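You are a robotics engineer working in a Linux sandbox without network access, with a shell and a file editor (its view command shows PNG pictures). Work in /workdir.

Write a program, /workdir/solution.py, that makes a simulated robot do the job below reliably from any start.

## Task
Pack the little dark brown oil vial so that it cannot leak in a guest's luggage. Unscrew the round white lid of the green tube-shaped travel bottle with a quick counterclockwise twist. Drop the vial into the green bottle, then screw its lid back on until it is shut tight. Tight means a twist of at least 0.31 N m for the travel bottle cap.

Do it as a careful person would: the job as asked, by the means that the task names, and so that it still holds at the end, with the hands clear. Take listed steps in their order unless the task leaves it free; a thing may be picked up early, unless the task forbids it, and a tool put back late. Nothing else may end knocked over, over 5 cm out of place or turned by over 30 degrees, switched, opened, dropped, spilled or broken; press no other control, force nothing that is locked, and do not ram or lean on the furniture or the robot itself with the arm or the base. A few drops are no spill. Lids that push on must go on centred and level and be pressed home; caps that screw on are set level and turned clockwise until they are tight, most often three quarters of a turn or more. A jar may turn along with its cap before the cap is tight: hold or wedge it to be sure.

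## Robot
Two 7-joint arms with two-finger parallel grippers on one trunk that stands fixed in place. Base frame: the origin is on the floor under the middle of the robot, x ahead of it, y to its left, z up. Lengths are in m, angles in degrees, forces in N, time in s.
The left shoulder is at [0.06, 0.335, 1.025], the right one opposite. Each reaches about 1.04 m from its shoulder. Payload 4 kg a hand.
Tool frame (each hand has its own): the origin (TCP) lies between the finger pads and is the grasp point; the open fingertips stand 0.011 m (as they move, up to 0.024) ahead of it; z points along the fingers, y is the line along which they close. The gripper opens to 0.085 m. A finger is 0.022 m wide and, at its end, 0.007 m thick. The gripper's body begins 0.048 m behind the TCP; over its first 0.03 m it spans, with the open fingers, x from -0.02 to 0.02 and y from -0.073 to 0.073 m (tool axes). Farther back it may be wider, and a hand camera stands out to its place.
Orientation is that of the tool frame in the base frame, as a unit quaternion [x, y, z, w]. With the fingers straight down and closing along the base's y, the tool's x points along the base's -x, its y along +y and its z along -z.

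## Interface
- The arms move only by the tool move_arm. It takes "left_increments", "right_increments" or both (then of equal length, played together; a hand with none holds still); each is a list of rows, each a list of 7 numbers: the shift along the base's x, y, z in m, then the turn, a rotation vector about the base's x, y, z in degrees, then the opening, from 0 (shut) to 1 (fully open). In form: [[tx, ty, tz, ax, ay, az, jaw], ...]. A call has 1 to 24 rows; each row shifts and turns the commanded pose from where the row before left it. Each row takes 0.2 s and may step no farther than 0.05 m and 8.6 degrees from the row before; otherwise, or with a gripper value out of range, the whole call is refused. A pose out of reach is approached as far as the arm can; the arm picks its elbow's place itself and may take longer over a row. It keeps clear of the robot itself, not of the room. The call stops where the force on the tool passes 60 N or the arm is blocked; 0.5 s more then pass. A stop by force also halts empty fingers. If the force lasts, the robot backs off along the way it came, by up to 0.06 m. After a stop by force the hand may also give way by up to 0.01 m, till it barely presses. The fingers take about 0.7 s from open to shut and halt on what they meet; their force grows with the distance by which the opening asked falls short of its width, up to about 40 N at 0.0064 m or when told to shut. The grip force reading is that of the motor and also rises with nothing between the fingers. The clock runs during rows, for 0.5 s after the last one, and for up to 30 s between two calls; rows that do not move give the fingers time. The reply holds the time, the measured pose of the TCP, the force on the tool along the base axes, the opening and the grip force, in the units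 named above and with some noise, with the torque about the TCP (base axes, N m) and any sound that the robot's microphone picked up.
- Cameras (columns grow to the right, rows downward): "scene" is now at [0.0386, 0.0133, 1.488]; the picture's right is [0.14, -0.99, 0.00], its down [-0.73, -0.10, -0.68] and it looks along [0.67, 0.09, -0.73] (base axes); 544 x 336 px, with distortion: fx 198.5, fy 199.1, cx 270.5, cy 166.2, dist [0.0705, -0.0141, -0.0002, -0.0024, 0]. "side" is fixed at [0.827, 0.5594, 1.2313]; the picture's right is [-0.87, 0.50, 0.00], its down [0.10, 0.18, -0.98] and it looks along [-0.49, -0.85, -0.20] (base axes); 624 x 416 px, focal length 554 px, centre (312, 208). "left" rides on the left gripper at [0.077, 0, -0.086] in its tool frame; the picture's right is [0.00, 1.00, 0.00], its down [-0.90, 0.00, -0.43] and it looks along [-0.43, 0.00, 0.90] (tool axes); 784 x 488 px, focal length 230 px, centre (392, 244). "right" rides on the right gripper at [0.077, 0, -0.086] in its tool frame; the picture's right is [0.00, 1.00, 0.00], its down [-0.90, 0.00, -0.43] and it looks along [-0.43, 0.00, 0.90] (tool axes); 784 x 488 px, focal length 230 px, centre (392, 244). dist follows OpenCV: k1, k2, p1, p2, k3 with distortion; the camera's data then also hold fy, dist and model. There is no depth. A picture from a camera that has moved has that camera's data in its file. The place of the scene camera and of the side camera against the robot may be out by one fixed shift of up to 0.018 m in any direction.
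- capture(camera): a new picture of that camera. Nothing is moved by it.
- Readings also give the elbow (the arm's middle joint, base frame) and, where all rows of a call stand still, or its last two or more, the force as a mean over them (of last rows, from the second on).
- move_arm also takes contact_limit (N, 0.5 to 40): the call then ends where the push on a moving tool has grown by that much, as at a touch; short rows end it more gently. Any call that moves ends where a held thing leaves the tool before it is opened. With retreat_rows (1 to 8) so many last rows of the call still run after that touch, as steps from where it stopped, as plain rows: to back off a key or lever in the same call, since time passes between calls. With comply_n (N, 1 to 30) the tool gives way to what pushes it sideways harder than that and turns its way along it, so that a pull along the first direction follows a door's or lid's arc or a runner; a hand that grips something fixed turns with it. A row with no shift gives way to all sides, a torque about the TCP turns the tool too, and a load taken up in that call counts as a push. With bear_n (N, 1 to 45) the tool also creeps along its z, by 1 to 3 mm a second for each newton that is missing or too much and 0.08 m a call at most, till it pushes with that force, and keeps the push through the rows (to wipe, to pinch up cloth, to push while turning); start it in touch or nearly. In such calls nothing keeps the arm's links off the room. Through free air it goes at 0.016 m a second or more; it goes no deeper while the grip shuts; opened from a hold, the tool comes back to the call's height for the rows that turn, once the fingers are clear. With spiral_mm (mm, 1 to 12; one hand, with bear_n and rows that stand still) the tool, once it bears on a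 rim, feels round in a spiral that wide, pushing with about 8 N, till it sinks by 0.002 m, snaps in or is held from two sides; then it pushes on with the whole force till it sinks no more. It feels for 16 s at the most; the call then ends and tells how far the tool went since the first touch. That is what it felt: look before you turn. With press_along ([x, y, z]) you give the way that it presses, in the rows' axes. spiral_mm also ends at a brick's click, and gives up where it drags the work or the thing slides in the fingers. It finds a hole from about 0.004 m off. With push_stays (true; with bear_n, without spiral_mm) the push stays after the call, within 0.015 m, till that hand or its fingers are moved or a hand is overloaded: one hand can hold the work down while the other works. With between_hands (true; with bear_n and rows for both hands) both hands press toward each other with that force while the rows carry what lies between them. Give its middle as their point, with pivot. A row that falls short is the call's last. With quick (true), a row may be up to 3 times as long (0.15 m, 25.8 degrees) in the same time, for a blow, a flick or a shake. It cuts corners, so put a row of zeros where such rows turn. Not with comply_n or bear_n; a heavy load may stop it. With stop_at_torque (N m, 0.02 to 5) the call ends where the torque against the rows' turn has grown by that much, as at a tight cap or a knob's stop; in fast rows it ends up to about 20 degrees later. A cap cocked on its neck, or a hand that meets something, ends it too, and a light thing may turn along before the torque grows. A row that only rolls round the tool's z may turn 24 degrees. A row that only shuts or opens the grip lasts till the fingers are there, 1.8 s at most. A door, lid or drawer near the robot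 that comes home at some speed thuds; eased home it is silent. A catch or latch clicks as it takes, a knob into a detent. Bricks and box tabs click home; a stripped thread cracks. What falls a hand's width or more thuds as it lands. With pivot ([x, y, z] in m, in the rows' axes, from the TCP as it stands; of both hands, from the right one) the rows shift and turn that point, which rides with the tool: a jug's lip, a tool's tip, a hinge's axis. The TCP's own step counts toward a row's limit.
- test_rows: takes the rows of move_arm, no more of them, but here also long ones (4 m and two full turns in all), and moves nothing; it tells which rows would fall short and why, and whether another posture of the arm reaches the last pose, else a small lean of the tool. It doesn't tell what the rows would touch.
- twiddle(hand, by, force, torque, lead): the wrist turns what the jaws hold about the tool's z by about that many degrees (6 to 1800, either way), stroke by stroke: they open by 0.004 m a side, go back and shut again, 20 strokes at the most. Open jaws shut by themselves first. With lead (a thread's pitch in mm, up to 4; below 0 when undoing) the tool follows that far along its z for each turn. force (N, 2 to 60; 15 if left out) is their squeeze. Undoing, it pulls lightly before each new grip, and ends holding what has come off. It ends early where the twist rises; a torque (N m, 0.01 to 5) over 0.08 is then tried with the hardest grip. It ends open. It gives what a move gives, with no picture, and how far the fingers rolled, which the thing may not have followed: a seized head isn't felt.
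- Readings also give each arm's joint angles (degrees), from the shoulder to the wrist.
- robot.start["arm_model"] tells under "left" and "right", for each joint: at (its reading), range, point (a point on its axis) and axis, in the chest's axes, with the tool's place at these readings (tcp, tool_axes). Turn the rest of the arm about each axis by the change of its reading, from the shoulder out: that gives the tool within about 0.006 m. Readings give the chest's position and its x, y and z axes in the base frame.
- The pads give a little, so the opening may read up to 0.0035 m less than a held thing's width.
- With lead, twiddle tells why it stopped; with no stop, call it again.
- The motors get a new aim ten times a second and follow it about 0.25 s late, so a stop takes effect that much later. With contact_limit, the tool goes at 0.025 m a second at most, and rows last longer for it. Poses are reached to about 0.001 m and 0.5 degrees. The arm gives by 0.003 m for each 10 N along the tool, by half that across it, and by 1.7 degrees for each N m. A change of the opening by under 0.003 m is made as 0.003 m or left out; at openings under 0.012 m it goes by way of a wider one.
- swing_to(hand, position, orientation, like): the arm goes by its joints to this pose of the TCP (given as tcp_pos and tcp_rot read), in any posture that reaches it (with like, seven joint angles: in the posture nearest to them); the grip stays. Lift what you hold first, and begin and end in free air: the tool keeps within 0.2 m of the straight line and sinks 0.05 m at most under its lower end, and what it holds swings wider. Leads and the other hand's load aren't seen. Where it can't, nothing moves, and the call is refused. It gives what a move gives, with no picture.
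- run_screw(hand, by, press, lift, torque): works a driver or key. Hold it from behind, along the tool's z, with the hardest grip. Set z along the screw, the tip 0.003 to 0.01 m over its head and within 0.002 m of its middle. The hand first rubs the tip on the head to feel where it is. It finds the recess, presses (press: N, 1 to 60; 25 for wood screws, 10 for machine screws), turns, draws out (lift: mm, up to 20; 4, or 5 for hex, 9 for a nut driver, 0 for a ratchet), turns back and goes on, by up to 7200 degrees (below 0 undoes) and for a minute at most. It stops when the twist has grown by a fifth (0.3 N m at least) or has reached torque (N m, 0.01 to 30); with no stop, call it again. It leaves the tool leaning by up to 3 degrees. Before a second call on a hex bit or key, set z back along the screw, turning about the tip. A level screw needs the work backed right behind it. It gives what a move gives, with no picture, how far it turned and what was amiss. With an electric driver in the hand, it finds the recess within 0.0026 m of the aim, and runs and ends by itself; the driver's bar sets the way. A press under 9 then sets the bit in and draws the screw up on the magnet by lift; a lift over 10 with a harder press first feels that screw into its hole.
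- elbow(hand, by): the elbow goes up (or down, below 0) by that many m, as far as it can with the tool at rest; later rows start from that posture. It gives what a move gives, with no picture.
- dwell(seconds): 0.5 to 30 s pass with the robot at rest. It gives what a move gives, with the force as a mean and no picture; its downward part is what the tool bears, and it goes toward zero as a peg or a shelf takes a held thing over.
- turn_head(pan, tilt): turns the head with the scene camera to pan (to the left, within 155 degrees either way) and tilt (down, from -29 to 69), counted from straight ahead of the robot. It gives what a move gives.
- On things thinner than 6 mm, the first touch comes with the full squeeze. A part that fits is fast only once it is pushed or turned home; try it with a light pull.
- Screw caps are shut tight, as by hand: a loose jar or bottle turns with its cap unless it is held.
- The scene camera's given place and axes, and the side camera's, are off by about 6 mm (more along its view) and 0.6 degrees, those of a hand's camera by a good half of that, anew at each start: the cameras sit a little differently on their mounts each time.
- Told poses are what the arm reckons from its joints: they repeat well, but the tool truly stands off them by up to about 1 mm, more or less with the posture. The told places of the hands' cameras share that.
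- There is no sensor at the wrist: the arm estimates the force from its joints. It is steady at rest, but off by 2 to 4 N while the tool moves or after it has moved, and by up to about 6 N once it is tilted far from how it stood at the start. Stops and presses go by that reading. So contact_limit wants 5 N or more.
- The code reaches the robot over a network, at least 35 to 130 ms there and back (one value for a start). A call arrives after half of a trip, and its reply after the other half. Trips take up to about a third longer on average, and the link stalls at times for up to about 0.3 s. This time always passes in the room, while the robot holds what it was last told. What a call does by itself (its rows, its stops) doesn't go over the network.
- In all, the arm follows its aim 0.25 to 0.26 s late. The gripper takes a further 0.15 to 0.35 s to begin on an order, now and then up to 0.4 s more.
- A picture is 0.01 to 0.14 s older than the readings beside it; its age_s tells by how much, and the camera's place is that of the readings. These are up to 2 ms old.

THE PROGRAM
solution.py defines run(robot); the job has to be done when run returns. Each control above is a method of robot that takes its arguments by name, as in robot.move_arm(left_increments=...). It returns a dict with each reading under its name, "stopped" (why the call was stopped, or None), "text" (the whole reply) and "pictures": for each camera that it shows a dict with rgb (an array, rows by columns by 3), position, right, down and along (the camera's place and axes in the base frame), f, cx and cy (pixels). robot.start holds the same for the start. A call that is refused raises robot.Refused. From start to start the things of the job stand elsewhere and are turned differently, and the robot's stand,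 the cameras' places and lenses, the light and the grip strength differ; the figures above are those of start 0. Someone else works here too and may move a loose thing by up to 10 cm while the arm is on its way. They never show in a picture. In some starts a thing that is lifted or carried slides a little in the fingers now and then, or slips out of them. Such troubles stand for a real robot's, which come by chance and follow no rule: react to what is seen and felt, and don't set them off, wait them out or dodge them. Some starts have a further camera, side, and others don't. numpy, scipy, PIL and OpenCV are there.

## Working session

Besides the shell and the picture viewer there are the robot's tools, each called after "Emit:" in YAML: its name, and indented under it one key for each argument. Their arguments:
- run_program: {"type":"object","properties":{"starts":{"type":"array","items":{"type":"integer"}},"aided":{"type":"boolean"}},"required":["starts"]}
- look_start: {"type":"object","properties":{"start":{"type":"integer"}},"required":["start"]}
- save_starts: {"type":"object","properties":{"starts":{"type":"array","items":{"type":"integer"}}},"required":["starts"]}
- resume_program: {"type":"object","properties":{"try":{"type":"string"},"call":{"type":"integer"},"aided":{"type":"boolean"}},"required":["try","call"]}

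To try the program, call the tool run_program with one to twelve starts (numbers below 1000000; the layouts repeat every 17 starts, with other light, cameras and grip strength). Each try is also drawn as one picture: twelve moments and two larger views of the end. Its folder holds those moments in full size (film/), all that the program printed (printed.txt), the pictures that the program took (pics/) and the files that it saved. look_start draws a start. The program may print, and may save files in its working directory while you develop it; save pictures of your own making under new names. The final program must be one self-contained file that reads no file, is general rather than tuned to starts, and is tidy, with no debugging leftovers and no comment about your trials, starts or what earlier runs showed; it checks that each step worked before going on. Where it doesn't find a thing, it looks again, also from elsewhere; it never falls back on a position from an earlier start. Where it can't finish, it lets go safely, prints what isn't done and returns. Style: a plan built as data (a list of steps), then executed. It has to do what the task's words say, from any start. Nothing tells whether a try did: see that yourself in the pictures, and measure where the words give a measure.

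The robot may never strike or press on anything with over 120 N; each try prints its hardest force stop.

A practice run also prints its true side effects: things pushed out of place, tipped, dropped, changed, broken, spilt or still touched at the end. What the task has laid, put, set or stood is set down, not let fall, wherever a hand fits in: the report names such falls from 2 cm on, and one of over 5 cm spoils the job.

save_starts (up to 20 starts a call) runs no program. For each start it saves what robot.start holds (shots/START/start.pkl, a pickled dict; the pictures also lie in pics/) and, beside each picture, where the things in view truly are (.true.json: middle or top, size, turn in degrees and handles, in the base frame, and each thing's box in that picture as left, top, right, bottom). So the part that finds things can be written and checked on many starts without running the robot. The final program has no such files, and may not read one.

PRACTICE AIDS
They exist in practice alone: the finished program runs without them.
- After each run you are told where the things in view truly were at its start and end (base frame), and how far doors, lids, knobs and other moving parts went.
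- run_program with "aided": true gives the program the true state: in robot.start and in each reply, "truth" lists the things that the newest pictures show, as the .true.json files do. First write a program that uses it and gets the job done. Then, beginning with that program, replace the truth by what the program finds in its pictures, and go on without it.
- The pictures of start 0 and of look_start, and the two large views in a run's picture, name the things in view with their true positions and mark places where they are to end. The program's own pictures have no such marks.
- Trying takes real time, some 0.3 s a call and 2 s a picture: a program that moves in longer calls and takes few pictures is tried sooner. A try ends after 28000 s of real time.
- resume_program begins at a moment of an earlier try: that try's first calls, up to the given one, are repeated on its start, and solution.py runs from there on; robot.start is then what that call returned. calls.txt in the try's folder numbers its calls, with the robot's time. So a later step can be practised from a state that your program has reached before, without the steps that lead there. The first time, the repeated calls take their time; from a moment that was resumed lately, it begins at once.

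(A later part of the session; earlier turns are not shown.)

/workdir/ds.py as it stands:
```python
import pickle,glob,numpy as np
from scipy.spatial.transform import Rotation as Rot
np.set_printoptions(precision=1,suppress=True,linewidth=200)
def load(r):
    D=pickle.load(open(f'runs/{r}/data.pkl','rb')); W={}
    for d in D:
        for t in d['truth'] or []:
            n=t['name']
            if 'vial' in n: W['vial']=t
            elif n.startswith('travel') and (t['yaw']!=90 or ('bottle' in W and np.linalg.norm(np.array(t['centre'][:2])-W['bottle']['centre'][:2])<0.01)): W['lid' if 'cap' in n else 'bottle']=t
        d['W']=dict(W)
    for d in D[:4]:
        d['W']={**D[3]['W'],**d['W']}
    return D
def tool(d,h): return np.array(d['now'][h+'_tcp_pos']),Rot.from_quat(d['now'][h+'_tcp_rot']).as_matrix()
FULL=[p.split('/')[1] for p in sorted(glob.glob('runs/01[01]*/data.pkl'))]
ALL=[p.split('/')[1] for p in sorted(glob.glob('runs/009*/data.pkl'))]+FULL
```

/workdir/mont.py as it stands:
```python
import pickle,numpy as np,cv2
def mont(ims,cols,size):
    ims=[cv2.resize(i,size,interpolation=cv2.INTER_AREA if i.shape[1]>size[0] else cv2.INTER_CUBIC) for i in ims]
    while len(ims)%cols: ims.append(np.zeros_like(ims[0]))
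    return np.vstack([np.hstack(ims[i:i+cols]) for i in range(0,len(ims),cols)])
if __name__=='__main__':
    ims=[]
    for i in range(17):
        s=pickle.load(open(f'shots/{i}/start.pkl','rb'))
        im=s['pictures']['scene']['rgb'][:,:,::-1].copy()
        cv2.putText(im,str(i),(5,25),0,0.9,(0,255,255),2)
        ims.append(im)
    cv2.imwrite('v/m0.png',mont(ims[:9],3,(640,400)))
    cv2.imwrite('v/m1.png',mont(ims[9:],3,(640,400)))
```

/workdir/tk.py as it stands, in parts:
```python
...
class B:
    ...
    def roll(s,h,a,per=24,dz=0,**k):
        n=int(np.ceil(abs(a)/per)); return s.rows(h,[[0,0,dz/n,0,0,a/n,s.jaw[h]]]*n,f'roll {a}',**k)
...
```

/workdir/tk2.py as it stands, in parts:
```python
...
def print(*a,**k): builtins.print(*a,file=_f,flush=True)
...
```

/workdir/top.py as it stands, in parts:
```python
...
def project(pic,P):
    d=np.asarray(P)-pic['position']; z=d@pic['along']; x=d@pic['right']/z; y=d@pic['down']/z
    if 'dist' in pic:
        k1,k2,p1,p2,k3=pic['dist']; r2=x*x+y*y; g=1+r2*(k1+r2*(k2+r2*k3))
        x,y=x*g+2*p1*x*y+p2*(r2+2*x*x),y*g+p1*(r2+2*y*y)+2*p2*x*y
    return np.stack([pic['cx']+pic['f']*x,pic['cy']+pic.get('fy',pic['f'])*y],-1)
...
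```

View /workdir/v/m.png

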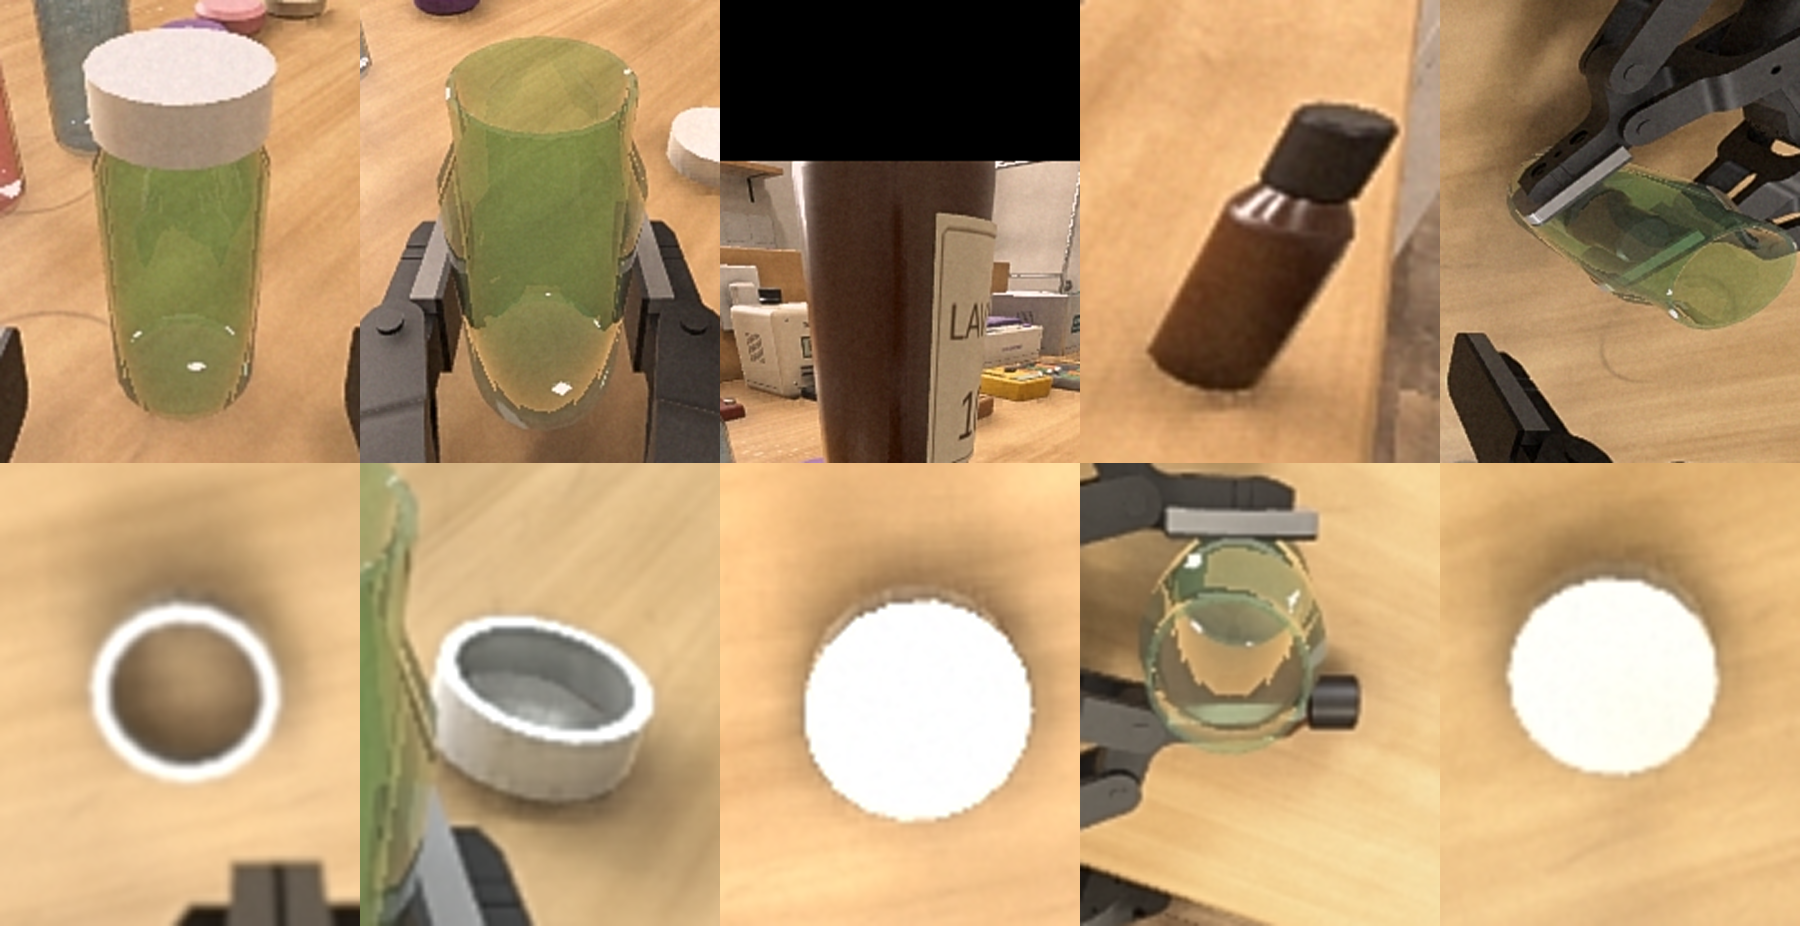

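```bash
mkdir -p /workdir/src && cd /workdir && cat > src/a_head.py <<'E'
"""Pack the oil vial into the green travel bottle and screw the lid on tight.

The left hand holds the bottle by its side, the right hand handles lid and vial from above.
Things are found by fitting their outlines to the pictures of the two hand cameras.
Lengths are in m, angles in degrees, places in the base frame.
"""
from collections import namedtuple
from dataclasses import dataclass
from itertools import product

import cv2
import numpy as np
from scipy.ndimage import map_coordinates
from scipy.spatial import cKDTree
from scipy.spatial.transform import Rotation

UP = np.array([0.0, 0.0, 1.0])


class Trouble(Exception):
    """A step did not work out; the scene has to be looked at anew."""


def expect(condition, trouble):
    if not condition:
        raise Trouble(trouble)


# ---------------------------------------------------------------- geometry

def norm(vectors):
    return np.linalg.norm(vectors, axis=-1)


def unit(vectors):
    return vectors / (norm(vectors)[..., None] + 1e-12)


def apart(a, b):
    """Distance as seen from above."""
    return norm(np.asarray(a)[..., :2] - np.asarray(b)[..., :2])


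def heading(azimuth):
    return np.array([np.cos(np.radians(azimuth)), np.sin(np.radians(azimuth)), 0.0])


def bearing(vector):
    return float(np.degrees(np.arctan2(vector[1], vector[0])))


def nearest_angle(angle, to):
    return to + (angle - to + 180) % 360 - 180


def at_height(point, z):
    return np.array([point[0], point[1], z])


def tool_axes(azimuth, tilt):
    """Tool frame with the fingers toward azimuth and dipped by tilt, closing level."""
    dip = np.radians(tilt)
    z = heading(azimuth) * np.cos(dip) - UP * np.sin(dip)
    x = heading(azimuth) * np.sin(dip) + UP * np.cos(dip)
    return np.column_stack([x, np.cross(z, x), z])


E
cat > src/b_vision.py <<'E'
# ---------------------------------------------------------------- vision

@dataclass(frozen=True)
class Kind:
    """A round thing: its size, the colour layer it stands out in, and its visible shapes.

    A shape is a profile of (height over the middle, radius) pairs, turned about the axis.
    """
    name: str
    radius: float
    height: float
    layer: str
    shapes: tuple


BOTTLE = Kind("bottle", 0.021, 0.097, "green", (((-0.046, 0.0178), (0.0485, 0.0178)),))
LID = Kind("lid", 0.0203, 0.014, "white", (((-0.007, 0.0203), (0.007, 0.0203)),
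                                           ((0.007, 0.0203), (0.007, 0.0203))))
VIAL = Kind("vial", 0.012, 0.062, "dark", (((-0.031, 0.012), (0.010, 0.012), (0.016, 0.009), (0.031, 0.009)),))

Sighting = namedtuple("Sighting", "centre axis score")


class View:
    """A hand camera's picture, split into layers in which one unit is a clear edge."""

    def __init__(self, picture, tcp, axes, opening, mount_error):
        self.tcp, self.axes, self.opening = tcp, axes, opening
        self.eye = np.array(picture["position"]) + axes @ mount_error
        self.camera = np.array([picture["right"], picture["down"], picture["along"]])
        self.focal, self.middle = picture["f"], np.array([picture["cx"], picture["cy"]])
        self.rgb = cv2.GaussianBlur(picture["rgb"].astype(np.float32), (0, 0), 0.7)
        red, green, blue = np.moveaxis(self.rgb, -1, 0)
        self.layers = {"green": 12 * (green - 0.7 * red - 0.3 * blue) / (green + 30),
                       "white": (blue - 0.25 * red) / 25,
                       "dark": -(red + green) / 90}
        self.own_hand = self.hand_mask()

    def project(self, points):
        local = (points - self.eye) @ self.camera.T
        return self.middle + self.focal * local[..., :2] / np.maximum(local[..., 2:], 1e-3)

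    def hand_mask(self):
        """Pixels that show the camera's own gripper."""
        mask = np.zeros(self.rgb.shape[:2], np.uint8)
        inner = self.opening / 2
        tip = finger_reach(self.opening)
        boxes = [((-0.02, 0.02), (-0.05, 0.05), (-0.09, -0.05))]
        for side in (-1, 1):
            boxes += [((-0.011, 0.011), (side * inner, side * (inner + 0.011)), (tip - 0.04, tip)),
                      ((-0.014, 0.02), (side * inner, side * (inner + 0.04)), (-0.075, tip - 0.037))]
        for box in boxes:
            corners = self.project(self.tcp + np.array(list(product(*box))) @ self.axes.T)
            cv2.fillConvexPoly(mask, cv2.convexHull(corners.round().astype(np.int32)), 1)
        return mask

    def sample(self, image, pixels, outside=np.nan):
        return map_coordinates(image, [pixels[..., 1], pixels[..., 0]], order=1, cval=outside)

    def shows(self, points):
        return self.sample(self.own_hand, self.project(points), outside=1) == 0

    def edge(self, layer, pixels, outward, gap):
        """How clearly the layer falls off across these pixels, from -1 to 1; 0 out of sight."""
        image = self.layers[layer]
        step = self.sample(image, pixels - gap * outward) - self.sample(image, pixels + gap * outward)
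        step[self.sample(self.own_hand, pixels - gap * outward, outside=1) > 0] = 0
        return np.nan_to_num(step / (np.abs(step) + 1))

    def outline(self, shape, centres, axes):
        """Pixels round the silhouettes of a shape in many poses: (pose, point, 2)."""
        (low, low_radius), (high, high_radius) = shape[0], shape[-1]
        to_eye = self.eye - centres
        above = np.sum(to_eye * axes, axis=1, keepdims=True)
        across = to_eye - above * axes
        flank = np.arccos(np.minimum(low_radius / (norm(across)[:, None] + 1e-9), 1))
        arc = np.linspace(0, 1, 11)
        rungs = np.linspace(low, high, 2 + int((high - low) / 0.008))[1:-1]
        widths = np.interp(rungs, *zip(*shape))
        angle = np.hstack([flank + arc * (2 * np.pi * (above > high) - 2 * flank), -flank + 0 * rungs,
                           -flank + arc * (2 * flank - 2 * np.pi * (above < low)), flank + 0 * rungs])
        height = np.r_[high + 0 * arc, rungs[::-1], low + 0 * arc, rungs][:, None]
        radius = np.r_[high_radius + 0 * arc, widths[::-1], low_radius + 0 * arc, widths][:, None]
        front = unit(across)[:, None]
        spoke = np.cos(angle)[..., None] * front + np.sin(angle)[..., None] * np.cross(axes[:, None], front)
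        return self.project(centres[:, None] + height * axes[:, None] + radius * spoke)

    def match(self, kind, centres, axes, slack):
        """How well the picture shows the kind's outline in these poses, to within slack (m)."""
        gap = np.maximum(1.2, self.focal * slack / norm(centres - self.eye))[:, None, None]
        total = length = 0
        for shape in kind.shapes:
            pixels = self.outline(shape, centres, axes)
            chord = np.roll(pixels, -1, axis=1) - np.roll(pixels, 1, axis=1)
            outward = unit(chord[..., ::-1] * [1, -1])
            outward *= np.sign(np.sum(outward * (pixels - pixels.mean(1, keepdims=True)), axis=(1, 2), keepdims=True))
            total = total + np.sum(self.edge(kind.layer, pixels, outward, gap) * norm(chord), axis=1)
            length = length + np.sum(norm(chord), axis=1)
        return total / length


def finger_reach(opening):
    """How far the fingertips stand ahead of the TCP."""
    return float(np.interp(opening, [0, 0.02, 0.04, 0.06, 0.085], [0.0245, 0.024, 0.022, 0.0185, 0.011]))


def best_two(scores):
    return np.sort(scores, axis=0)[-2:].mean(axis=0)


def match(kind, views, centres, axes, slack):
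    """Outline score in the two views that agree best."""
    return best_two([view.match(kind, centres, axes, slack) for view in views])


def maximise(score, spread, rounds=10):
    """Cross-entropy search about zero; score(samples, scale) rates many samples at once."""
    random = np.random.default_rng(0)
    best = np.zeros(len(spread))
    for scale in 0.65 ** np.arange(rounds):
        samples = best + random.normal(size=(150, len(spread))) * spread * scale
        best = samples[np.argsort(score(samples, scale))[-6:]].mean(axis=0)
    return best


def fit(kind, views, centre, axis=UP, sideways=0.004, upward=0.0, swivel=0.0):
    """Refine a pose: shift it sideways and upward, and swivel it about the vertical."""
    def poses(samples):
        return centre + samples[:, :3], Rotation.from_rotvec(samples[:, 3:] * UP, degrees=True).apply(axis)

    def score(samples, scale):
        return match(kind, views, *poses(samples), min(sideways * scale, 0.005))

    centres, axes = poses(maximise(score, np.array([sideways, sideways, upward, swivel]))[None])
    return Sighting(centres[0], axes[0], float(match(kind, views, centres, axes, 0.002)[0]))


def search(kind, views, places, lying=False):
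    """The best sighting of a thing whose middle is near one of these places."""
    rim = kind.radius * 0.85 * np.array([heading(a) for a in range(0, 360, 90)] + [0 * UP])
    colour = best_two([np.mean(view.sample(view.layers[kind.layer], view.project(places[:, None] + rim), -9), axis=1)
                       for view in views])
    places = places[np.argsort(colour)[-1500:]]
    axes = np.array([heading(a) for a in range(0, 360, 20)] if lying else [UP])
    scores = np.array([match(kind, views, places, np.tile(axis, (len(places), 1)), 0.005) for axis in axes])
    sightings = []
    for _ in range(3):
        turn, place = np.unravel_index(np.argmax(scores), scores.shape)
        sightings.append(fit(kind, views, places[place], axes[turn], swivel=10 * lying))
        scores[:, apart(places, places[place]) < 0.02] = -1
    return max(sightings, key=lambda sighting: sighting.score)


def pad_edges(opening):
    """Points on the edges of both finger pads that the hand camera sees against the room, with a point beside each."""
    inner, tip = opening / 2, finger_reach(opening)
    edges = [((0.011, inner + 0.002, tip), (0.011, inner + 0.006, tip), (0, 0, 1)),
             ((0.008, inner, tip), (-0.008, inner, tip), (0, -1, 0)),
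             ((-0.011, inner, tip - 0.004), (-0.011, inner, tip - 0.030), (0, -1, 0))]
    return [(np.linspace(start, end, 8) * [1, side, 1], np.multiply(out, [1, side, 1]))
            for start, end, out in edges for side in (-1, 1)]


def mount_error(views):
    """How far the camera truly sits from its told place (tool axes), judged by the finger pads."""
    def score(errors, scale):
        total = 0
        for view in views:
            for points, out in pad_edges(view.opening):
                points = view.tcp + (points - errors[:, None]) @ view.axes.T
                pixels = view.project(points)
                outward = unit((pixels[:, -1:] - pixels[:, :1])[..., ::-1] * [1, -1])
                outward *= np.sign(np.sum(outward * (view.project(points + view.axes @ out * 0.001) - pixels), -1))[:, :1, None]
                gap = max(1.2, 8 * scale) * outward
                step = view.sample(view.layers["dark"], pixels - gap) - view.sample(view.layers["dark"], pixels + gap)
                total = total + np.mean(step / (np.abs(step) + 1), axis=1)
        return total

    return maximise(score, np.full(3, 0.004), rounds=12)


E
cat > vt.py <<'E'
from ds import *
import time,cv2
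exec(open('src/a_head.py').read()+open('src/b_vision.py').read())
def mk(d,err=np.zeros(3)):
    h=d['cam']; p,R=tool(d,h); return View(d['pic'],p,R,d['now'][h+'_opening'],err)
def get(D,tag,cam,i=0):
    L=[d for d in D if d['tag']==tag and d['cam'][0]==cam]; return L[i] if L else None
def calib(D):
    return {'right':mount_error([mk(get(D,t,'r')) for t in ('A','B')]),'left':mount_error([mk(get(D,t,'l')) for t in ('A','stand') if get(D,t,'l')])}
def C(d,k): return np.array(d['W'][k]['centre'])
E
cat > t1.py <<'E'
from vt import *
for r in FULL:
    D=load(r); E=calib(D)
    alt=[mount_error([mk(get(D,t,c))])*1000 for t,c in (('A','r'),('B','r'),('overcap','r'),('A','l'),('stand','l'))]
    print(r[9:],E['right']*1000,*[a-E['right']*1000 for a in alt[:3]],'L',E['left']*1000,*[a-E['left']*1000 for a in alt[3:]])
    s='    '
    for tag,cam,i in (('overcap','r',0),('overcap','r',1),('atcap','r',0),('overlid','r',0),('nearlid','r',0),('stand','l',0),('near','l',0),('held','l',-1)):
        d=get(D,tag,cam,i)
        if d is None: continue
        v=mk(d,E[d['cam']]); g=fit(LID,[v],C(d,'lid')+[0.003,-0.003,0.001],upward=0.002)
        s+=f"{tag[:5]}{(g.centre-C(d,'lid'))@v.axes*1000}{g.score:.2f} "
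    print(s)
E
time python t1.py
```

```text
23 [ 1.   1.2 -8.1] [ 0.1 -0.1 -0.1] [-0.2  0.1 -0. ] [3.9 0.8 1.4] L [ 0.4 -1.8  2.5] [ 0.  -0.2 -0.4] [-0.2  0.1  0.2]
    overc[ 2.8 -1.2 -0.6]0.77 overc[0.2 0.3 2.2]0.78 atcap[0.6 0.2 1.6]0.64 overl[ 2.  -0.   2.1]0.75 nearl[ 1.4 -0.1  3.2]0.72 stand[3.4 1.3 1.3]0.71 near[3.2 1.3 1. ]0.72 held[3.5 0.8 1.6]0.73 
24 [-2.   4.2 -2. ] [-0. -0.  0.] [ 0.1  0.1 -0.1] [  7.   -3.5 -11.3] L [-0.5 -0.6 -1.4] [3.  0.4 0.8] [1.4 0.1 0.9]
    overc[ 1.5 -0.6  1.2]0.80 overc[ 0.3 -0.9  2.5]0.78 atcap[-0.  -0.8  2.7]0.69 overl[-0.2 -0.5  3.4]0.77 nearl[-1.2 -0.2  3.9]0.73 stand[-0.5 -0.8  0.4]0.68 near[-0.3 -0.   1.2]0.70 held[-0.2  0.   2. ]0.69 
25 [-0.3 -1.7 -1.9] [-0.  -0.2  0.2] [-0.   0.2 -0.1] [ 6.  -3.7 -9.3] L [ 2.2  0.1 -1.7] [3.1 0.6 0.7] [ 0.4 -0.   0.6]
    overc[ 2.3 -1.6 -0.3]0.76 overc[-0.1  0.1  1.9]0.77 atcap[-0.3  0.5  2. ]0.72 overl[ 0.4 -0.7  1.1]0.76 nearl[-0.5 -0.3  3.5]0.72 stand[ 0.1 -0.2  0.3]0.62 near[-0.4  0.4  1.9]0.72 held[-0.7  0.6  1.5]0.71 
26 [-4.9  1.4  8.1] [-1.  -0.4  1.1] [-0.8  0.6  1. ] [ 10.7  -6.4 -13.6] L [-1.1 -3.2  3.3] [-0.1 -0.   0.1] [ 0.2  0.1 -0. ]
    overc[1.8 0.4 1. ]0.76 overc[ 1.2 -0.4  0.8]0.79 atcap[0.6 0.  1.6]0.69 overl[1.4 0.2 3.2]0.76 nearl[ 0.2 -0.   3. ]0.73 stand[ 1.4  1.1 -0.3]0.70 near[0.9 0.7 1.7]0.72 held[0.5 0.9 1.5]0.72 
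27 [-4.1  4.1 -3.5] [-0.1 -0.2  0.1] [ 0.1  0.2 -0.1] [ 6.4 -2.9 -9.6] L [ 1.4 -0.1  1.2] [-0.2 -0.   0.5] [-2.5  0.8 -2.1]
    overc[ 3.8 -0.9 -0.3]0.74 overc[-0.1 -0.5  2.6]0.74 atcap[ 0.4 -0.1  1.2]0.63 overl[0.9 0.6 2.5]0.74 nearl[0.2 0.9 3.1]0.66 stand[ 5.   1.6 -0.8]0.62 near[4.5 1.  0.8]0.70 held[4.6 0.4 0.8]0.72 
28 [ 2.8  0.1 -0.9] [-0.1 -0.1  0.5] [-0.6  0.5  0.4] [ 7.3 -3.4 -9.4] L [ 1.4 -3.4 -4.9] [ 0.1 -0.1  0.1] [ 0.   0.1 -0.1]
    overc[ 1.1 -0.5  0.9]0.75 overc[ 0.5 -0.3  0.9]0.78 atcap[-0.5 -0.3  2.3]0.71 stand[0.2 0.4 1.5]0.68 near[0.1 0.6 0.9]0.73 held[-0.8  0.5  1.2]0.72 
29 [-1.5  2.2 -1.7] [ 0.   0.  -0.1] [-0.  -0.   0.1] [  9.2  -4.9 -13.7] L [4.8 0.3 4. ] [-1.9 -0.2 -1.3] [-0.6 -0.1 -0.4]
    overc[ 1.7 -0.7  0.6]0.75 overc[1.3 1.3 2.3]0.77 atcap[0.6 1.5 2.7]0.69 overl[1.2 0.4 3.1]0.75 nearl[0.3 0.8 3.8]0.72 stand[ 1.2 -0.5  3.2]0.69 near[ 0.9 -0.   2.3]0.71 held[0.7 0.5 1.8]0.71 
30 [-2.5 -3.2  0.4] [ 0.1 -0.3  0.2] [-0.2  0.3  0.1] [ 6.7 -3.4 -9.4] L [ 1.7 -0.2  0.1] [-0.1  0.1 -0.4] [ 0.6  0.1 -0.4]
    overc[1.7 1.3 1. ]0.75 overc[ 0.5 -1.3  1.6]0.76 atcap[ 0.3 -1.5  1.6]0.65 overl[-0.8 -0.3  3.2]0.74 nearl[-1.8 -1.2  4.5]0.71 stand[ 4.5  2.2 -2. ]0.71 near[ 4.6  2.2 -2.3]0.73 held[ 4.3  1.6 -2.6]0.73 
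31 [ 0.2 -1.4  6.6] [-0.2 -0.3  0.5] [ 0.1  0.2 -0.2] [  9.3  -5.6 -12.2] L [-2.   0.  -0.9] [ 3.1 -1.   1.5] [1.1 0.1 1.2]
    overc[ 2.7 -0.2  0.2]0.76 overc[0.2 0.2 1.5]0.78 atcap[ 0.3 -0.1  1.5]0.69 overl[0.7 0.9 2.6]0.80 nearl[-0.3  0.5  3.1]0.73 stand[-1.4  0.2  0.7]0.71 near[-0.6  0.   1.3]0.74 held[-0.8 -0.5  1.3]0.70 
32 [ 1.2 -0.4 -0.3] [-0.1 -0.3  0.3] [-0.1  0.3 -0.2] [-3.4  1.2  0.3] L [ 2.2 -3.  -1.9] [-0. -0.  0.] [-1.1 -0.4  0.5]
    overc[ 1.5 -0.1  0.8]0.75 overc[-0.5 -0.4  2.2]0.78 atcap[-1.3 -0.1  3.1]0.62 overl[0.3 0.3 3.2]0.76 nearl[0.3 0.1 3.7]0.72 stand[ 2.2  0.2 -0.2]0.69 near[1.7 0.3 1.4]0.67 held[ 1.9 -0.2  2. ]0.70 
33 [-3.8  2.7 -3.5] [-0.1  0.   0.1] [ 0.2 -0.1 -0.4] [ 2.9 -1.3 -4.3] L [-1.7 -1.3  3.5] [3.3 0.8 0.6] [ 1.5 -0.1  1.1]
    overc[1.3 0.3 1. ]0.79 overc[ 0.2 -0.7  1.9]0.78 atcap[-0.6 -0.5  3.1]0.70 overl[-0.3  0.6  3. ]0.77 nearl[-1.2  0.3  4.2]0.75 stand[-0.8  0.6  0.1]0.63 near[-0.8  0.4  1. ]0.67 held[-0.7 -0.1  1.8]0.71 
real	0m4.989s
user	0m5.010s
sys	0m0.176s
```

```bash
cd /workdir && cat > t2.py <<'E'
from vt import *
from scipy.optimize import minimize
import copy
TR={}
for r in FULL:
    D=load(r); E=calib(D); out={}
    for h,tags in (('right',('A','B','stand','overcap','atcap','capleft','overvial','nearvial','overlid','nearlid')),('left',('A','stand','near','at','held','open','dropped'))):
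        L=[d for d in D if d['cam']==h and d['tag'] in tags]; V=[mk(d) for d in L]; base=[(v.eye.copy(),v.camera.copy()) for v in V]
        def f(x,sl):
            s=0
            for d,v,(e,c) in zip(L,V,base):
                v.eye=e+v.axes@x[:3]/1000; v.camera=c@Rot.from_rotvec(v.axes@x[3:6]/5,degrees=True).as_matrix().T
                if d['W']['lid']['tilt']<10: s+=v.match(LID,C(d,'lid')[None],UP[None],sl)[0]
                if d['W']['vial']['tilt']<10 and d['tag']!='dropped': s+=v.match(VIAL,C(d,'vial')[None],UP[None],sl)[0]*0.5
            return -s
        x=np.r_[E[h]*1000,0,0,0]
        for sl in (0.002,0.0005): x=minimize(f,x,args=(sl,),method='Powell',options=dict(xtol=0.05,ftol=1e-4)).x
        out[h]=x; print(r[9:],h,x[:3],x[3:]/5,'pad-true',E[h]*1000-x[:3],round(-f(x,0.0005)/len(L),2))
    TR[r]=out
pickle.dump(TR,open('truecal.pkl','wb'))
E
time python t2.py
```

```text
23 right [  1.3   1.9 -11.5] [ 0.2 -0.2 -0. ] pad-true [-0.3 -0.7  3.4] 0.78
23 left [-2.7 -2.2  1. ] [ 0.2 -0.   0.4] pad-true [3.1 0.4 1.6] 0.7
24 right [-2.1  4.6 -4.3] [-0.1 -0.1 -0.1] pad-true [ 0.1 -0.4  2.3] 0.79
24 left [-0.5 -1.3 -3.3] [-0.4  0.2 -0.2] pad-true [-0.   0.7  1.9] 0.8
25 right [-0.5 -2.1 -3.2] [-0.5 -0.1  0.4] pad-true [0.2 0.4 1.3] 0.81
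25 left [ 2.9 -0.8 -3.1] [-0.3 -0.1 -0.2] pad-true [-0.7  0.9  1.5] 0.83
26 right [-4.8  2.5  7.3] [ 0.5 -0.6  0. ] pad-true [-0.1 -1.1  0.9] 0.75
26 left [-0.7 -4.   1.9] [ 0.1 -0.5 -0.4] pad-true [-0.3  0.9  1.4] 0.91
27 right [-1.8  4.5 -6.3] [ 0.2 -0.9 -0.2] pad-true [-2.3 -0.4  2.9] 0.68
27 left [-3.2 -0.7  0.2] [ 0.2  0.1 -0.5] pad-true [4.7 0.5 1.1] 0.83
28 right [ 2.8  0.8 -2.7] [ 0.2 -0.1 -0.1] pad-true [ 0.  -0.7  1.7] 0.71
28 left [ 2.8 -4.2 -6.3] [-0.1 -0.5 -0.1] pad-true [-1.4  0.8  1.4] 0.72
29 right [-1.5  0.7 -3.5] [-0.3 -0.5 -0.3] pad-true [-0.1  1.5  1.8] 0.78
29 left [4.7 0.4 2. ] [ 0.1 -0.4  0.1] pad-true [ 0.  -0.1  2.1] 0.88
30 right [-3.2 -2.6 -1.5] [ 0.2  0.1 -0.2] pad-true [ 0.7 -0.6  2. ] 0.7
30 left [-2.4 -2.2  2.9] [-0.1 -0.2 -0.1] pad-true [ 4.1  2.1 -2.9] 0.82
31 right [-0.8 -0.8  5.8] [ 0.3 -0.1  0.1] pad-true [ 0.9 -0.6  0.7] 0.78
31 left [-1.6  0.4 -2.5] [ 0.2  0.2 -0.1] pad-true [-0.4 -0.3  1.6] 0.89
32 right [ 0.9  1.1 -3.7] [0.4 0.1 0.2] pad-true [ 0.3 -1.4  3.3] 0.79
32 left [ 0.4 -2.9 -3.9] [0.1 0.  0.6] pad-true [ 1.9 -0.2  2. ] 0.88
33 right [-3.6  3.9 -5.9] [ 0.2 -0.1  0.3] pad-true [-0.2 -1.1  2.4] 0.8
33 left [-1.5 -1.2  1.9] [0.1 0.3 0.2] pad-true [-0.2 -0.1  1.6] 0.81
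real	1m7.019s
user	1m6.963s
sys	0m0.227s
```

```bash
cd /workdir && cat > t3.py <<'E'
from vt import *
from mont import mont
TR=pickle.load(open('truecal.pkl','rb')); ims=[]
for r,tag,c in (('011_start29','overlid','r'),('011_start31','overlid','r'),('011_start33','overlid','r'),('011_start27','stand','l'),('011_start30','stand','l'),('010_start23','stand','l')):
    D=load(r); d=get(D,tag,c); e=mount_error([mk(d)]); v=mk(d,e); S=6
    im=cv2.resize(d['pic']['rgb'][255:405,235:335,::-1],None,fx=S,fy=S,interpolation=cv2.INTER_CUBIC)
    for p,o in pad_edges(v.opening):
        for u in v.project(v.tcp+p@v.axes.T): cv2.circle(im,(int((u[0]-235+.5)*S),int((u[1]-255+.5)*S)),2,(0,0,255),-1)
    ims.append(im[:760]); print(v.opening,e*1000,TR[r][d['cam']])
cv2.imwrite('v/m.png',mont(ims,6,(300,380)))
cv2.imwrite('v/m.png',mont(ims,3,(450,570)))
E
python t3.py
```

```text
0.0853 [-1.3  2.3 -1.6] [-1.5  0.7 -3.5 -1.3 -2.4 -1.3]
0.0853 [-0.2 -1.6  6.8] [-0.8 -0.8  5.8  1.3 -0.5  0.6]
0.0851 [-3.9  2.8 -3.5] [-3.6  3.9 -5.9  1.1 -0.6  1.7]
0.0851 [-1.1  0.7 -0.9] [-3.2 -0.7  0.2  1.2  0.3 -2.3]
0.0853 [ 2.3 -0.  -0.3] [-2.4 -2.2  2.9 -0.3 -1.1 -0.4]
0.0852 [ 0.3 -1.6  2.8] [-2.7 -2.2  1.   1.1 -0.2  1.9]
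```

View /workdir/v/m.png

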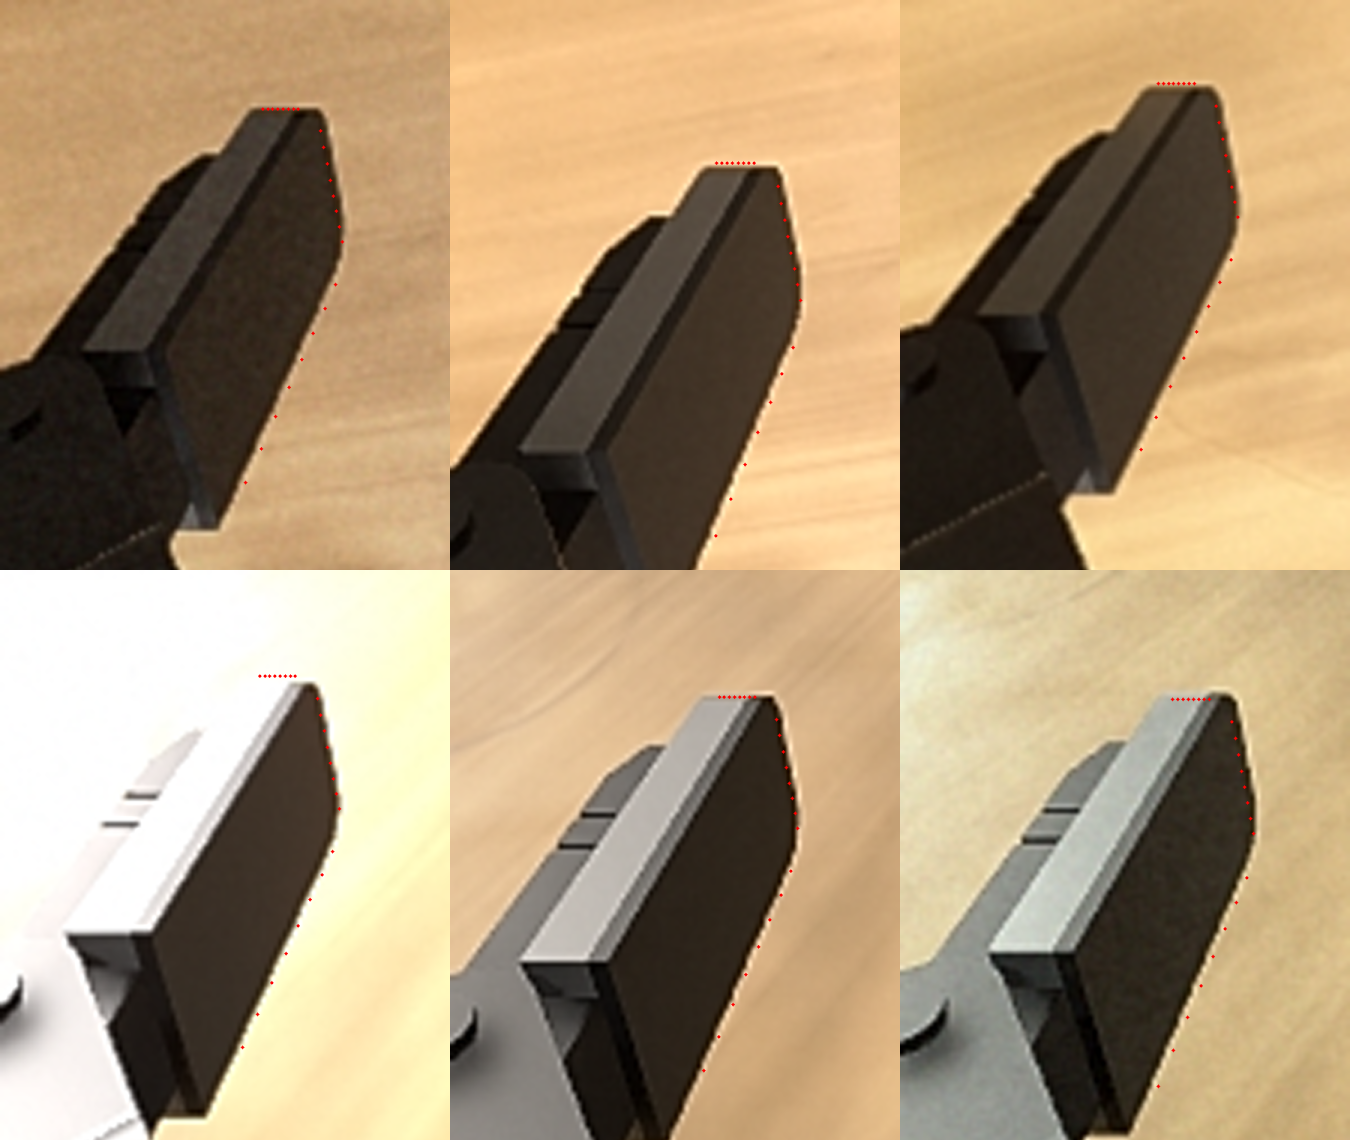

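```bash
cd /workdir && cat > t4.py <<'E'
from vt import *
from scipy.optimize import minimize
TR=pickle.load(open('truecal.pkl','rb')); V=[]
for r in FULL:
    D=load(r)
    for t,c in (('B','r'),('stand','l')):
        d=get(D,t,c); x=TR[r][d['cam']]; v=mk(d,x[:3]/1000); v.camera=v.camera@Rot.from_rotvec(v.axes@x[3:6]/5,degrees=True).as_matrix().T; V.append(v)
# measure sub-pixel edge position along sample rows and intersect with the pad plane
def meas(v,p,o):
    P=v.tcp+(p+np.arange(-0.004,0.004,0.00005)[:,None]*o)@v.axes.T; s=v.sample(v.layers['dark'],v.project(P)); g=s[:-10]-s[10:]
    return (np.argmax(g)+5)*0.05-4,g.max()
for name,pts,o in (('tip',[(x,0.0426,0.011) for x in (0.007,0,-0.007)],(0,-1,0)),('low',[(-0.011,0.0426,z) for z in (0.005,-0.005,-0.018)],(0,-1,0)),('up',[(0.011,0.0426,z) for z in (0.005,-0.005,-0.018)],(0,1,0)),('back',[(x,0.0426,-0.026) for x in (0.005,-0.005)],(0,1,0)),('top',[(0.011,y,0.011) for y in (0.044,0.047)],(0,0,1))):
    for p in pts:
        m=np.array([[meas(v,np.array(p)*[1,s,1],np.array(o)*[1,s,1]) for s in (-1,1)] for v in V])
        a=m[...,0].mean(1); print(name,p,'R %.2f sd %.2f c %.2f'%(np.median(a[::2]),a[::2].std(),np.median(m[::2,:,1])),'L %.2f sd %.2f c %.2f'%(np.median(a[1::2]),a[1::2].std(),np.median(m[1::2,:,1])))
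E
python t4.py
```

```text
tip (0.007, 0.0426, 0.011) R -0.55 sd 0.38 c 1.21 L -0.67 sd 0.36 c 1.16
tip (0, 0.0426, 0.011) R -0.52 sd 0.39 c 1.23 L -0.45 sd 0.21 c 1.16
tip (-0.007, 0.0426, 0.011) R -0.62 sd 0.37 c 1.22 L -0.47 sd 0.32 c 1.08
low (-0.011, 0.0426, 0.005) R -0.62 sd 0.28 c 1.18 L -0.25 sd 0.67 c 1.02
low (-0.011, 0.0426, -0.005) R -0.45 sd 0.46 c 1.02 L -0.30 sd 0.71 c 1.07
low (-0.011, 0.0426, -0.018) R -0.35 sd 0.47 c 0.93 L -0.27 sd 0.68 c 1.24
up (0.011, 0.0426, 0.005) R 1.98 sd 0.94 c 0.36 L 1.20 sd 0.29 c 0.94
up (0.011, 0.0426, -0.005) R 2.10 sd 0.29 c 0.39 L 1.28 sd 0.39 c 1.05
up (0.011, 0.0426, -0.018) R 1.98 sd 0.33 c 0.45 L 1.25 sd 0.41 c 1.17
back (0.005, 0.0426, -0.026) R 2.43 sd 1.00 c 0.14 L 2.80 sd 0.26 c 0.30
back (-0.005, 0.0426, -0.026) R 0.98 sd 2.20 c 0.13 L 2.58 sd 0.19 c 0.28
top (0.011, 0.044, 0.011) R -3.48 sd 0.52 c 0.89 L -3.12 sd 1.16 c 0.38
top (0.011, 0.047, 0.011) R -3.48 sd 0.49 c 0.69 L -2.15 sd 1.74 c 0.10
```

```bash
cd /workdir && python - <<'E'
s=open('src/b_vision.py').read()
a=s.index('def pad_edges'); 
s=s[:a]+'''def mount_error(views):
    """How far the camera truly sits from its told place (tool axes), judged by the wide open finger pads."""
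    def score(errors, scale):
        total = 0
        for view, side, (start, end, out) in product(views, (-1, 1), PAD_EDGES):
            points = (np.linspace(start, end, 8) + [0, view.opening / 2, 0]) * [1, side, 1]
            pixels, beside = (view.project(view.tcp + (points + shift - errors[:, None]) @ view.axes.T)
                              for shift in (0, np.multiply(out, [1, side, 1])))
            outward = unit((pixels[:, -1:] - pixels[:, :1])[..., ::-1] * [1, -1])
            outward *= np.sign(np.sum(outward * (beside - pixels), axis=(1, 2), keepdims=True))
            total = total + view.edge("dark", pixels, outward * max(1.2, 8 * scale)).mean(axis=1)
        return total

    return maximise(score, np.full(3, 0.004), rounds=12)


'''
s=s.replace('''Sighting = namedtuple''','''# Edges of a finger pad's dark face: start, end and a step outward (tool axes, y from the face).
PAD_EDGES = [((0.009, 0.002, 0.011), (0.009, 0.006, 0.011), (0, 0, 0.001)),
             ((0.007, 0.0005, 0.011), (-0.008, 0.0005, 0.011), (0, -0.001, 0)),
             ((-0.011, 0.0005, 0.006), (-0.011, 0.0005, -0.019), (0, -0.001, 0)),
             ((0.011, 0.0015, 0.006), (0.011, 0.0015, -0.019), (0, 0.001, 0))]

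Sighting = namedtuple''')
s=s.replace('''    def edge(self, layer, pixels, outward, gap):
        """How clearly the layer falls off across these pixels, from -1 to 1; 0 out of sight."""
        image = self.layers[layer]
        step = self.sample(image, pixels - gap * outward) - self.sample(image, pixels + gap * outward)
        step[self.sample(self.own_hand, pixels - gap * outward, outside=1) > 0] = 0
''','''    def edge(self, layer, pixels, outward):
        """How clearly the layer falls off across these pixels, from -1 to 1; 0 outside the picture."""
        image = self.layers[layer]
        step = self.sample(image, pixels - outward) - self.sample(image, pixels + outward)
''')
s=s.replace('''            total = total + np.sum(self.edge(kind.layer, pixels, outward, gap) * norm(chord), axis=1)
''','''            in_sight = self.sample(self.own_hand, pixels - gap * outward, outside=1) == 0
            total = total + np.sum(self.edge(kind.layer, pixels, gap * outward) * in_sight * norm(chord), axis=1)
''')
open('src/b_vision.py','w').write(s)
E
cat > t1.py <<'E'
from vt import *
TR=pickle.load(open('truecal.pkl','rb')); A=[]; Lr=[]
TAGS=(('overcap','r',0),('overcap','r',1),('atcap','r',0),('overlid','r',0),('nearlid','r',0),('stand','l',0),('near','l',0),('held','l',-1))
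res={t:[] for t in TAGS}; res2={t:[] for t in TAGS}
for r in FULL:
    D=load(r); E=calib(D)
    eA=mount_error([mk(get(D,'A','l'))])
    print(r[9:],E['right']*1000-TR[r]['right'][:3],'L',E['left']*1000-TR[r]['left'][:3],eA*1000-TR[r]['left'][:3])
    for t in TAGS:
        d=get(D,*t)
        if d is None: continue
        v=mk(d,E[d['cam']]); g=fit(LID,[v],C(d,'lid')+[0.003,-0.003,0.001],upward=0.002); res[t].append((g.centre-C(d,'lid'))@v.axes*1000)
        g=fit(LID,[v],C(d,'lid')+[0.003,-0.003,0.0]); res2[t].append((g.centre-C(d,'lid'))@v.axes*1000)
for t in TAGS: print(t,np.mean(res[t],0),np.std(res[t],0),'fixed z',np.mean(res2[t],0),np.std(res2[t],0),np.abs(res2[t]).max(0))
E
python t1.py
```

```text
23 [-1.  -0.7  1.5] L [ 1.3 -0.8  1.8] [ 1.4 -0.9  0.9]
24 [-0.5 -0.4  0.5] L [1.3 0.7 1. ] [1.7 0.6 1.8]
25 [-0.5  0.2 -0.4] L [-0.6  0.9 -0.6] [1.2 0.8 0.7]
26 [-1.6 -1.   0.2] L [-0.4  0.9 -0.4] [-0.4  0.8 -0.1]
27 [-3.  -0.3  1. ] L [ 1.  -0.3  2.8] [1.6 0.2 2. ]
28 [-1.  -0.5  0.4] L [-0.8  0.8  0. ] [-0.7  0.7  0.1]
29 [-0.7  1.4 -0.1] L [-0.1 -0.4 -0.2] [-0.5 -0.7  0.9]
30 [ 0.1 -0.6  0.2] L [-0.   0.2 -0.9] [-0.3  0.2 -0.7]
31 [ 0.3 -0.6 -0.8] L [ 1.1 -0.6  0.4] [ 1.5 -0.5  0.9]
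32 [-0.3 -1.4  1.7] L [ 0.6 -1.1  0.8] [ 0.4 -1.4  2. ]
33 [-0.7 -1.1  0.5] L [ 1.1 -0.2  1. ] [ 1.3 -0.1  2. ]
('overcap', 'r', 0) [ 0.8 -0.4 -0.2] [0.9 0.8 1. ] fixed z [ 0.7 -0.4 -0. ] [0.6 0.8 0. ] [2.2 1.6 0. ]
('overcap', 'r', 1) [-0.8 -0.2  0.9] [0.5 0.6 0.5] fixed z [-0.3 -0.2  0. ] [0.4 0.6 0. ] [0.8 1.3 0. ]
('atcap', 'r', 0) [-1.1 -0.1  1. ] [0.5 0.7 0.3] fixed z [-0.4 -0.1 -0. ] [0.4 0.7 0. ] [0.9 1.4 0. ]
('overlid', 'r', 0) [-0.6  0.2  2.1] [1.  0.5 0.9] fixed z [0.2 0.1 0. ] [0.7 0.5 0. ] [1.5 0.8 0. ]
('nearlid', 'r', 0) [-1.2  0.1  2.3] [0.8 0.6 0.5] fixed z [ 0.1  0.1 -0. ] [0.7 0.6 0. ] [1.4 1.2 0. ]
('stand', 'l', 0) [ 0.9  0.  -0.5] [0.5 0.6 1. ] fixed z [ 0.4 -0.   2.1] [0.3 0.7 1.5] [1.1 1.  5. ]
('near', 'l', 0) [0.7 0.1 0.4] [0.4 0.4 0.8] fixed z [0.4 0.1 1.8] [0.2 0.4 1.1] [0.8 0.7 3.8]
('held', 'l', -1) [ 0.6 -0.1  0.5] [0.6 0.6 1. ] fixed z [ 0.3 -0.2  1.2] [0.3 0.6 1.5] [0.8 1.1 3.9]
```

```bash
cd /workdir && sed -i 's/(((-0.007, 0.0203), (0.007, 0.0203)),/(((-0.007, 0.020), (0.007, 0.020)),/; s/((0.007, 0.0203), (0.007, 0.0203))))/((0.007, 0.020), (0.007, 0.020))))/' src/b_vision.py && cat > t5.py <<'E'
from vt import *
G=np.stack(np.meshgrid(np.arange(0.4,0.9,0.005),np.arange(-0.55,0.45,0.005),[0.86],indexing='ij'),-1).reshape(-1,3)
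for r in ALL:
    D=load(r); E={'right':mount_error([mk(get(D,t,'r')) for t in 'AB']),'left':mount_error([mk(get(D,'A','l'))])}
    V=[mk(d,E[d['cam']]) for d in (get(D,'A','l'),get(D,'A','r'),get(D,'B','r'))]; s=r[9:]; d=D[0]; t0=time.time()
    for k in (BOTTLE,VIAL):
        P=G+UP*k.height/2; g=search(k,V,P); f=search(k,V,P[apart(P,C(d,k.name))>0.04]); g2=fit(k,V,g.centre,upward=0.004)
        s+=f" | {(g.centre-C(d,k.name))[:2]*1000} {g.score:.2f} dz{(g2.centre-C(d,k.name))[2]*1000:.1f} false {f.score:.2f} {(f.centre[:2]*100).round()}"
        if k is BOTTLE:
            l=fit(LID,V,g.centre+UP*0.045,upward=0.003); s+=f" lid{(l.centre-C(d,'lid'))*1000}{l.score:.2f}"
    f=search(LID,V,G+UP*0.007)
    print(s,f"falselid {f.score:.2f} {(f.centre[:2]*100).round()}")
print(time.time()-t0)
E
python t5.py
```

```text
17 | [2.1 0.6] 0.44 dz3.4 false 0.23 [74. -4.] lid[-0.  -1.3 -1.7]0.69 | [-2.1 -0.9] 0.53 dz-4.6 false 0.25 [87. 19.] falselid 0.50 [85.  6.]
18 | [0.4 1.3] 0.40 dz2.4 false 0.33 [75. -4.] lid[-0.9 -1.6 -1.5]0.72 | [-2.4 -1.8] 0.60 dz-1.5 false 0.36 [ 43. -13.] falselid 0.60 [ 78. -27.]
19 | [-0.3  1.2] 0.42 dz3.1 false 0.29 [82. -4.] lid[-3.  -2.   0.2]0.68 | [-2.6 -0.5] 0.58 dz-0.0 false 0.28 [ 47. -38.] falselid 0.58 [ 83. -27.]
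20 | [ 2.  -0.3] 0.31 dz1.6 false 0.23 [69. -9.] lid[-4.3 -1.3  1.2]0.67 | [ 1.3 -3.4] 0.51 dz-7.3 false 0.27 [ 48. -41.] falselid 0.54 [ 83. -32.]
21 | [-2.3 -3. ] 0.33 dz3.0 false 0.20 [59. 25.] lid[ 0.5 -0.1 -0.5]0.64 | [-0.3 -0.1] 0.62 dz-2.0 false 0.25 [ 47. -30.] falselid 0.58 [ 84. -22.]
22 | [ 4.3 -0. ] 0.43 dz-1.6 false 0.19 [74.  2.] lid[-4.8 -3.9  2. ]0.69 | [-190.8 -186.8] 0.25 dz9.0 false 0.25 [ 48. -35.] falselid 0.48 [ 86. -16.]
23 | [-0.9  0.8] 0.31 dz-0.4 false 0.23 [72. -4.] lid[-1.9 -0.6  2.3]0.65 | [-0.8  0.1] 0.54 dz-2.6 false 0.25 [ 48. -39.] falselid 0.47 [ 84. -15.]
24 | [4.4 0.9] 0.37 dz2.7 false 0.17 [ 48. -13.] lid[ 2.5 -0.2 -1.6]0.63 | [-194.6 -357.6] 0.33 dz0.6 false 0.33 [ 52. -48.] falselid 0.61 [ 89. -22.]
25 | [2.4 2.1] 0.42 dz0.1 false 0.30 [77. -9.] lid[-1.6 -1.2 -1.3]0.64 | [ 3.3 -3. ] 0.57 dz-4.7 false 0.30 [ 48. -50.] falselid 0.51 [ 83. -20.]
26 | [-0.8  0.5] 0.28 dz7.2 false 0.21 [87. -4.] lid[-1.5  0.4  2. ]0.69 | [-1.5  0.6] 0.62 dz1.5 false 0.33 [ 43. -19.] falselid 0.60 [ 80. -21.]
27 | [-0.9  1.2] 0.32 dz6.1 false 0.19 [77. -3.] lid[-0.3 -0.   0.6]0.68 | [ -65.5 -360.3] 0.28 dz-1.8 false 0.28 [ 47. -45.] falselid 0.44 [88.  6.]
28 | [ 1.1 -0.3] 0.31 dz0.3 false 0.23 [76.  1.] lid[-0.2 -0.3  2.5]0.67 | [0.5 0.6] 0.55 dz-0.6 false 0.33 [ 48. -45.] falselid 0.55 [ 85. -16.]
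29 | [ 2.1 -0.6] 0.41 dz5.9 false 0.31 [80. -9.] lid[-2.1 -1.6 -0.2]0.68 | [-3.5 -0.1] 0.55 dz0.3 false 0.27 [ 48. -43.] falselid 0.55 [ 83. -20.]
30 | [ 1.1 -1.2] 0.32 dz4.8 false 0.27 [70. -4.] lid[ 0.3 -0.9  1. ]0.70 | [-1.  -1.9] 0.47 dz1.9 false 0.29 [ 44. -19.] falselid 0.50 [ 80. -21.]
31 | [-0.9  0.5] 0.39 dz6.0 false 0.18 [67.  5.] lid[-4.3 -0.5  3.8]0.71 | [-1.9  1.6] 0.64 dz-0.4 false 0.32 [ 48. -49.] falselid 0.54 [ 84. -20.]
32 | [1.7 1.3] 0.38 dz6.0 false 0.31 [86. -4.] lid[0.1 1.1 1. ]0.69 | [1.3 1. ] 0.61 dz0.2 false 0.28 [ 44. -19.] falselid 0.53 [ 80. -21.]
33 | [ 0.7 -0.8] 0.37 dz4.5 false 0.28 [77. -4.] lid[-1.3  0.1  0.6]0.70 | [-0.2  0. ] 0.61 dz-1.3 false 0.32 [ 48. -46.] falselid 0.56 [ 84. -15.]
1.29292631149292
```

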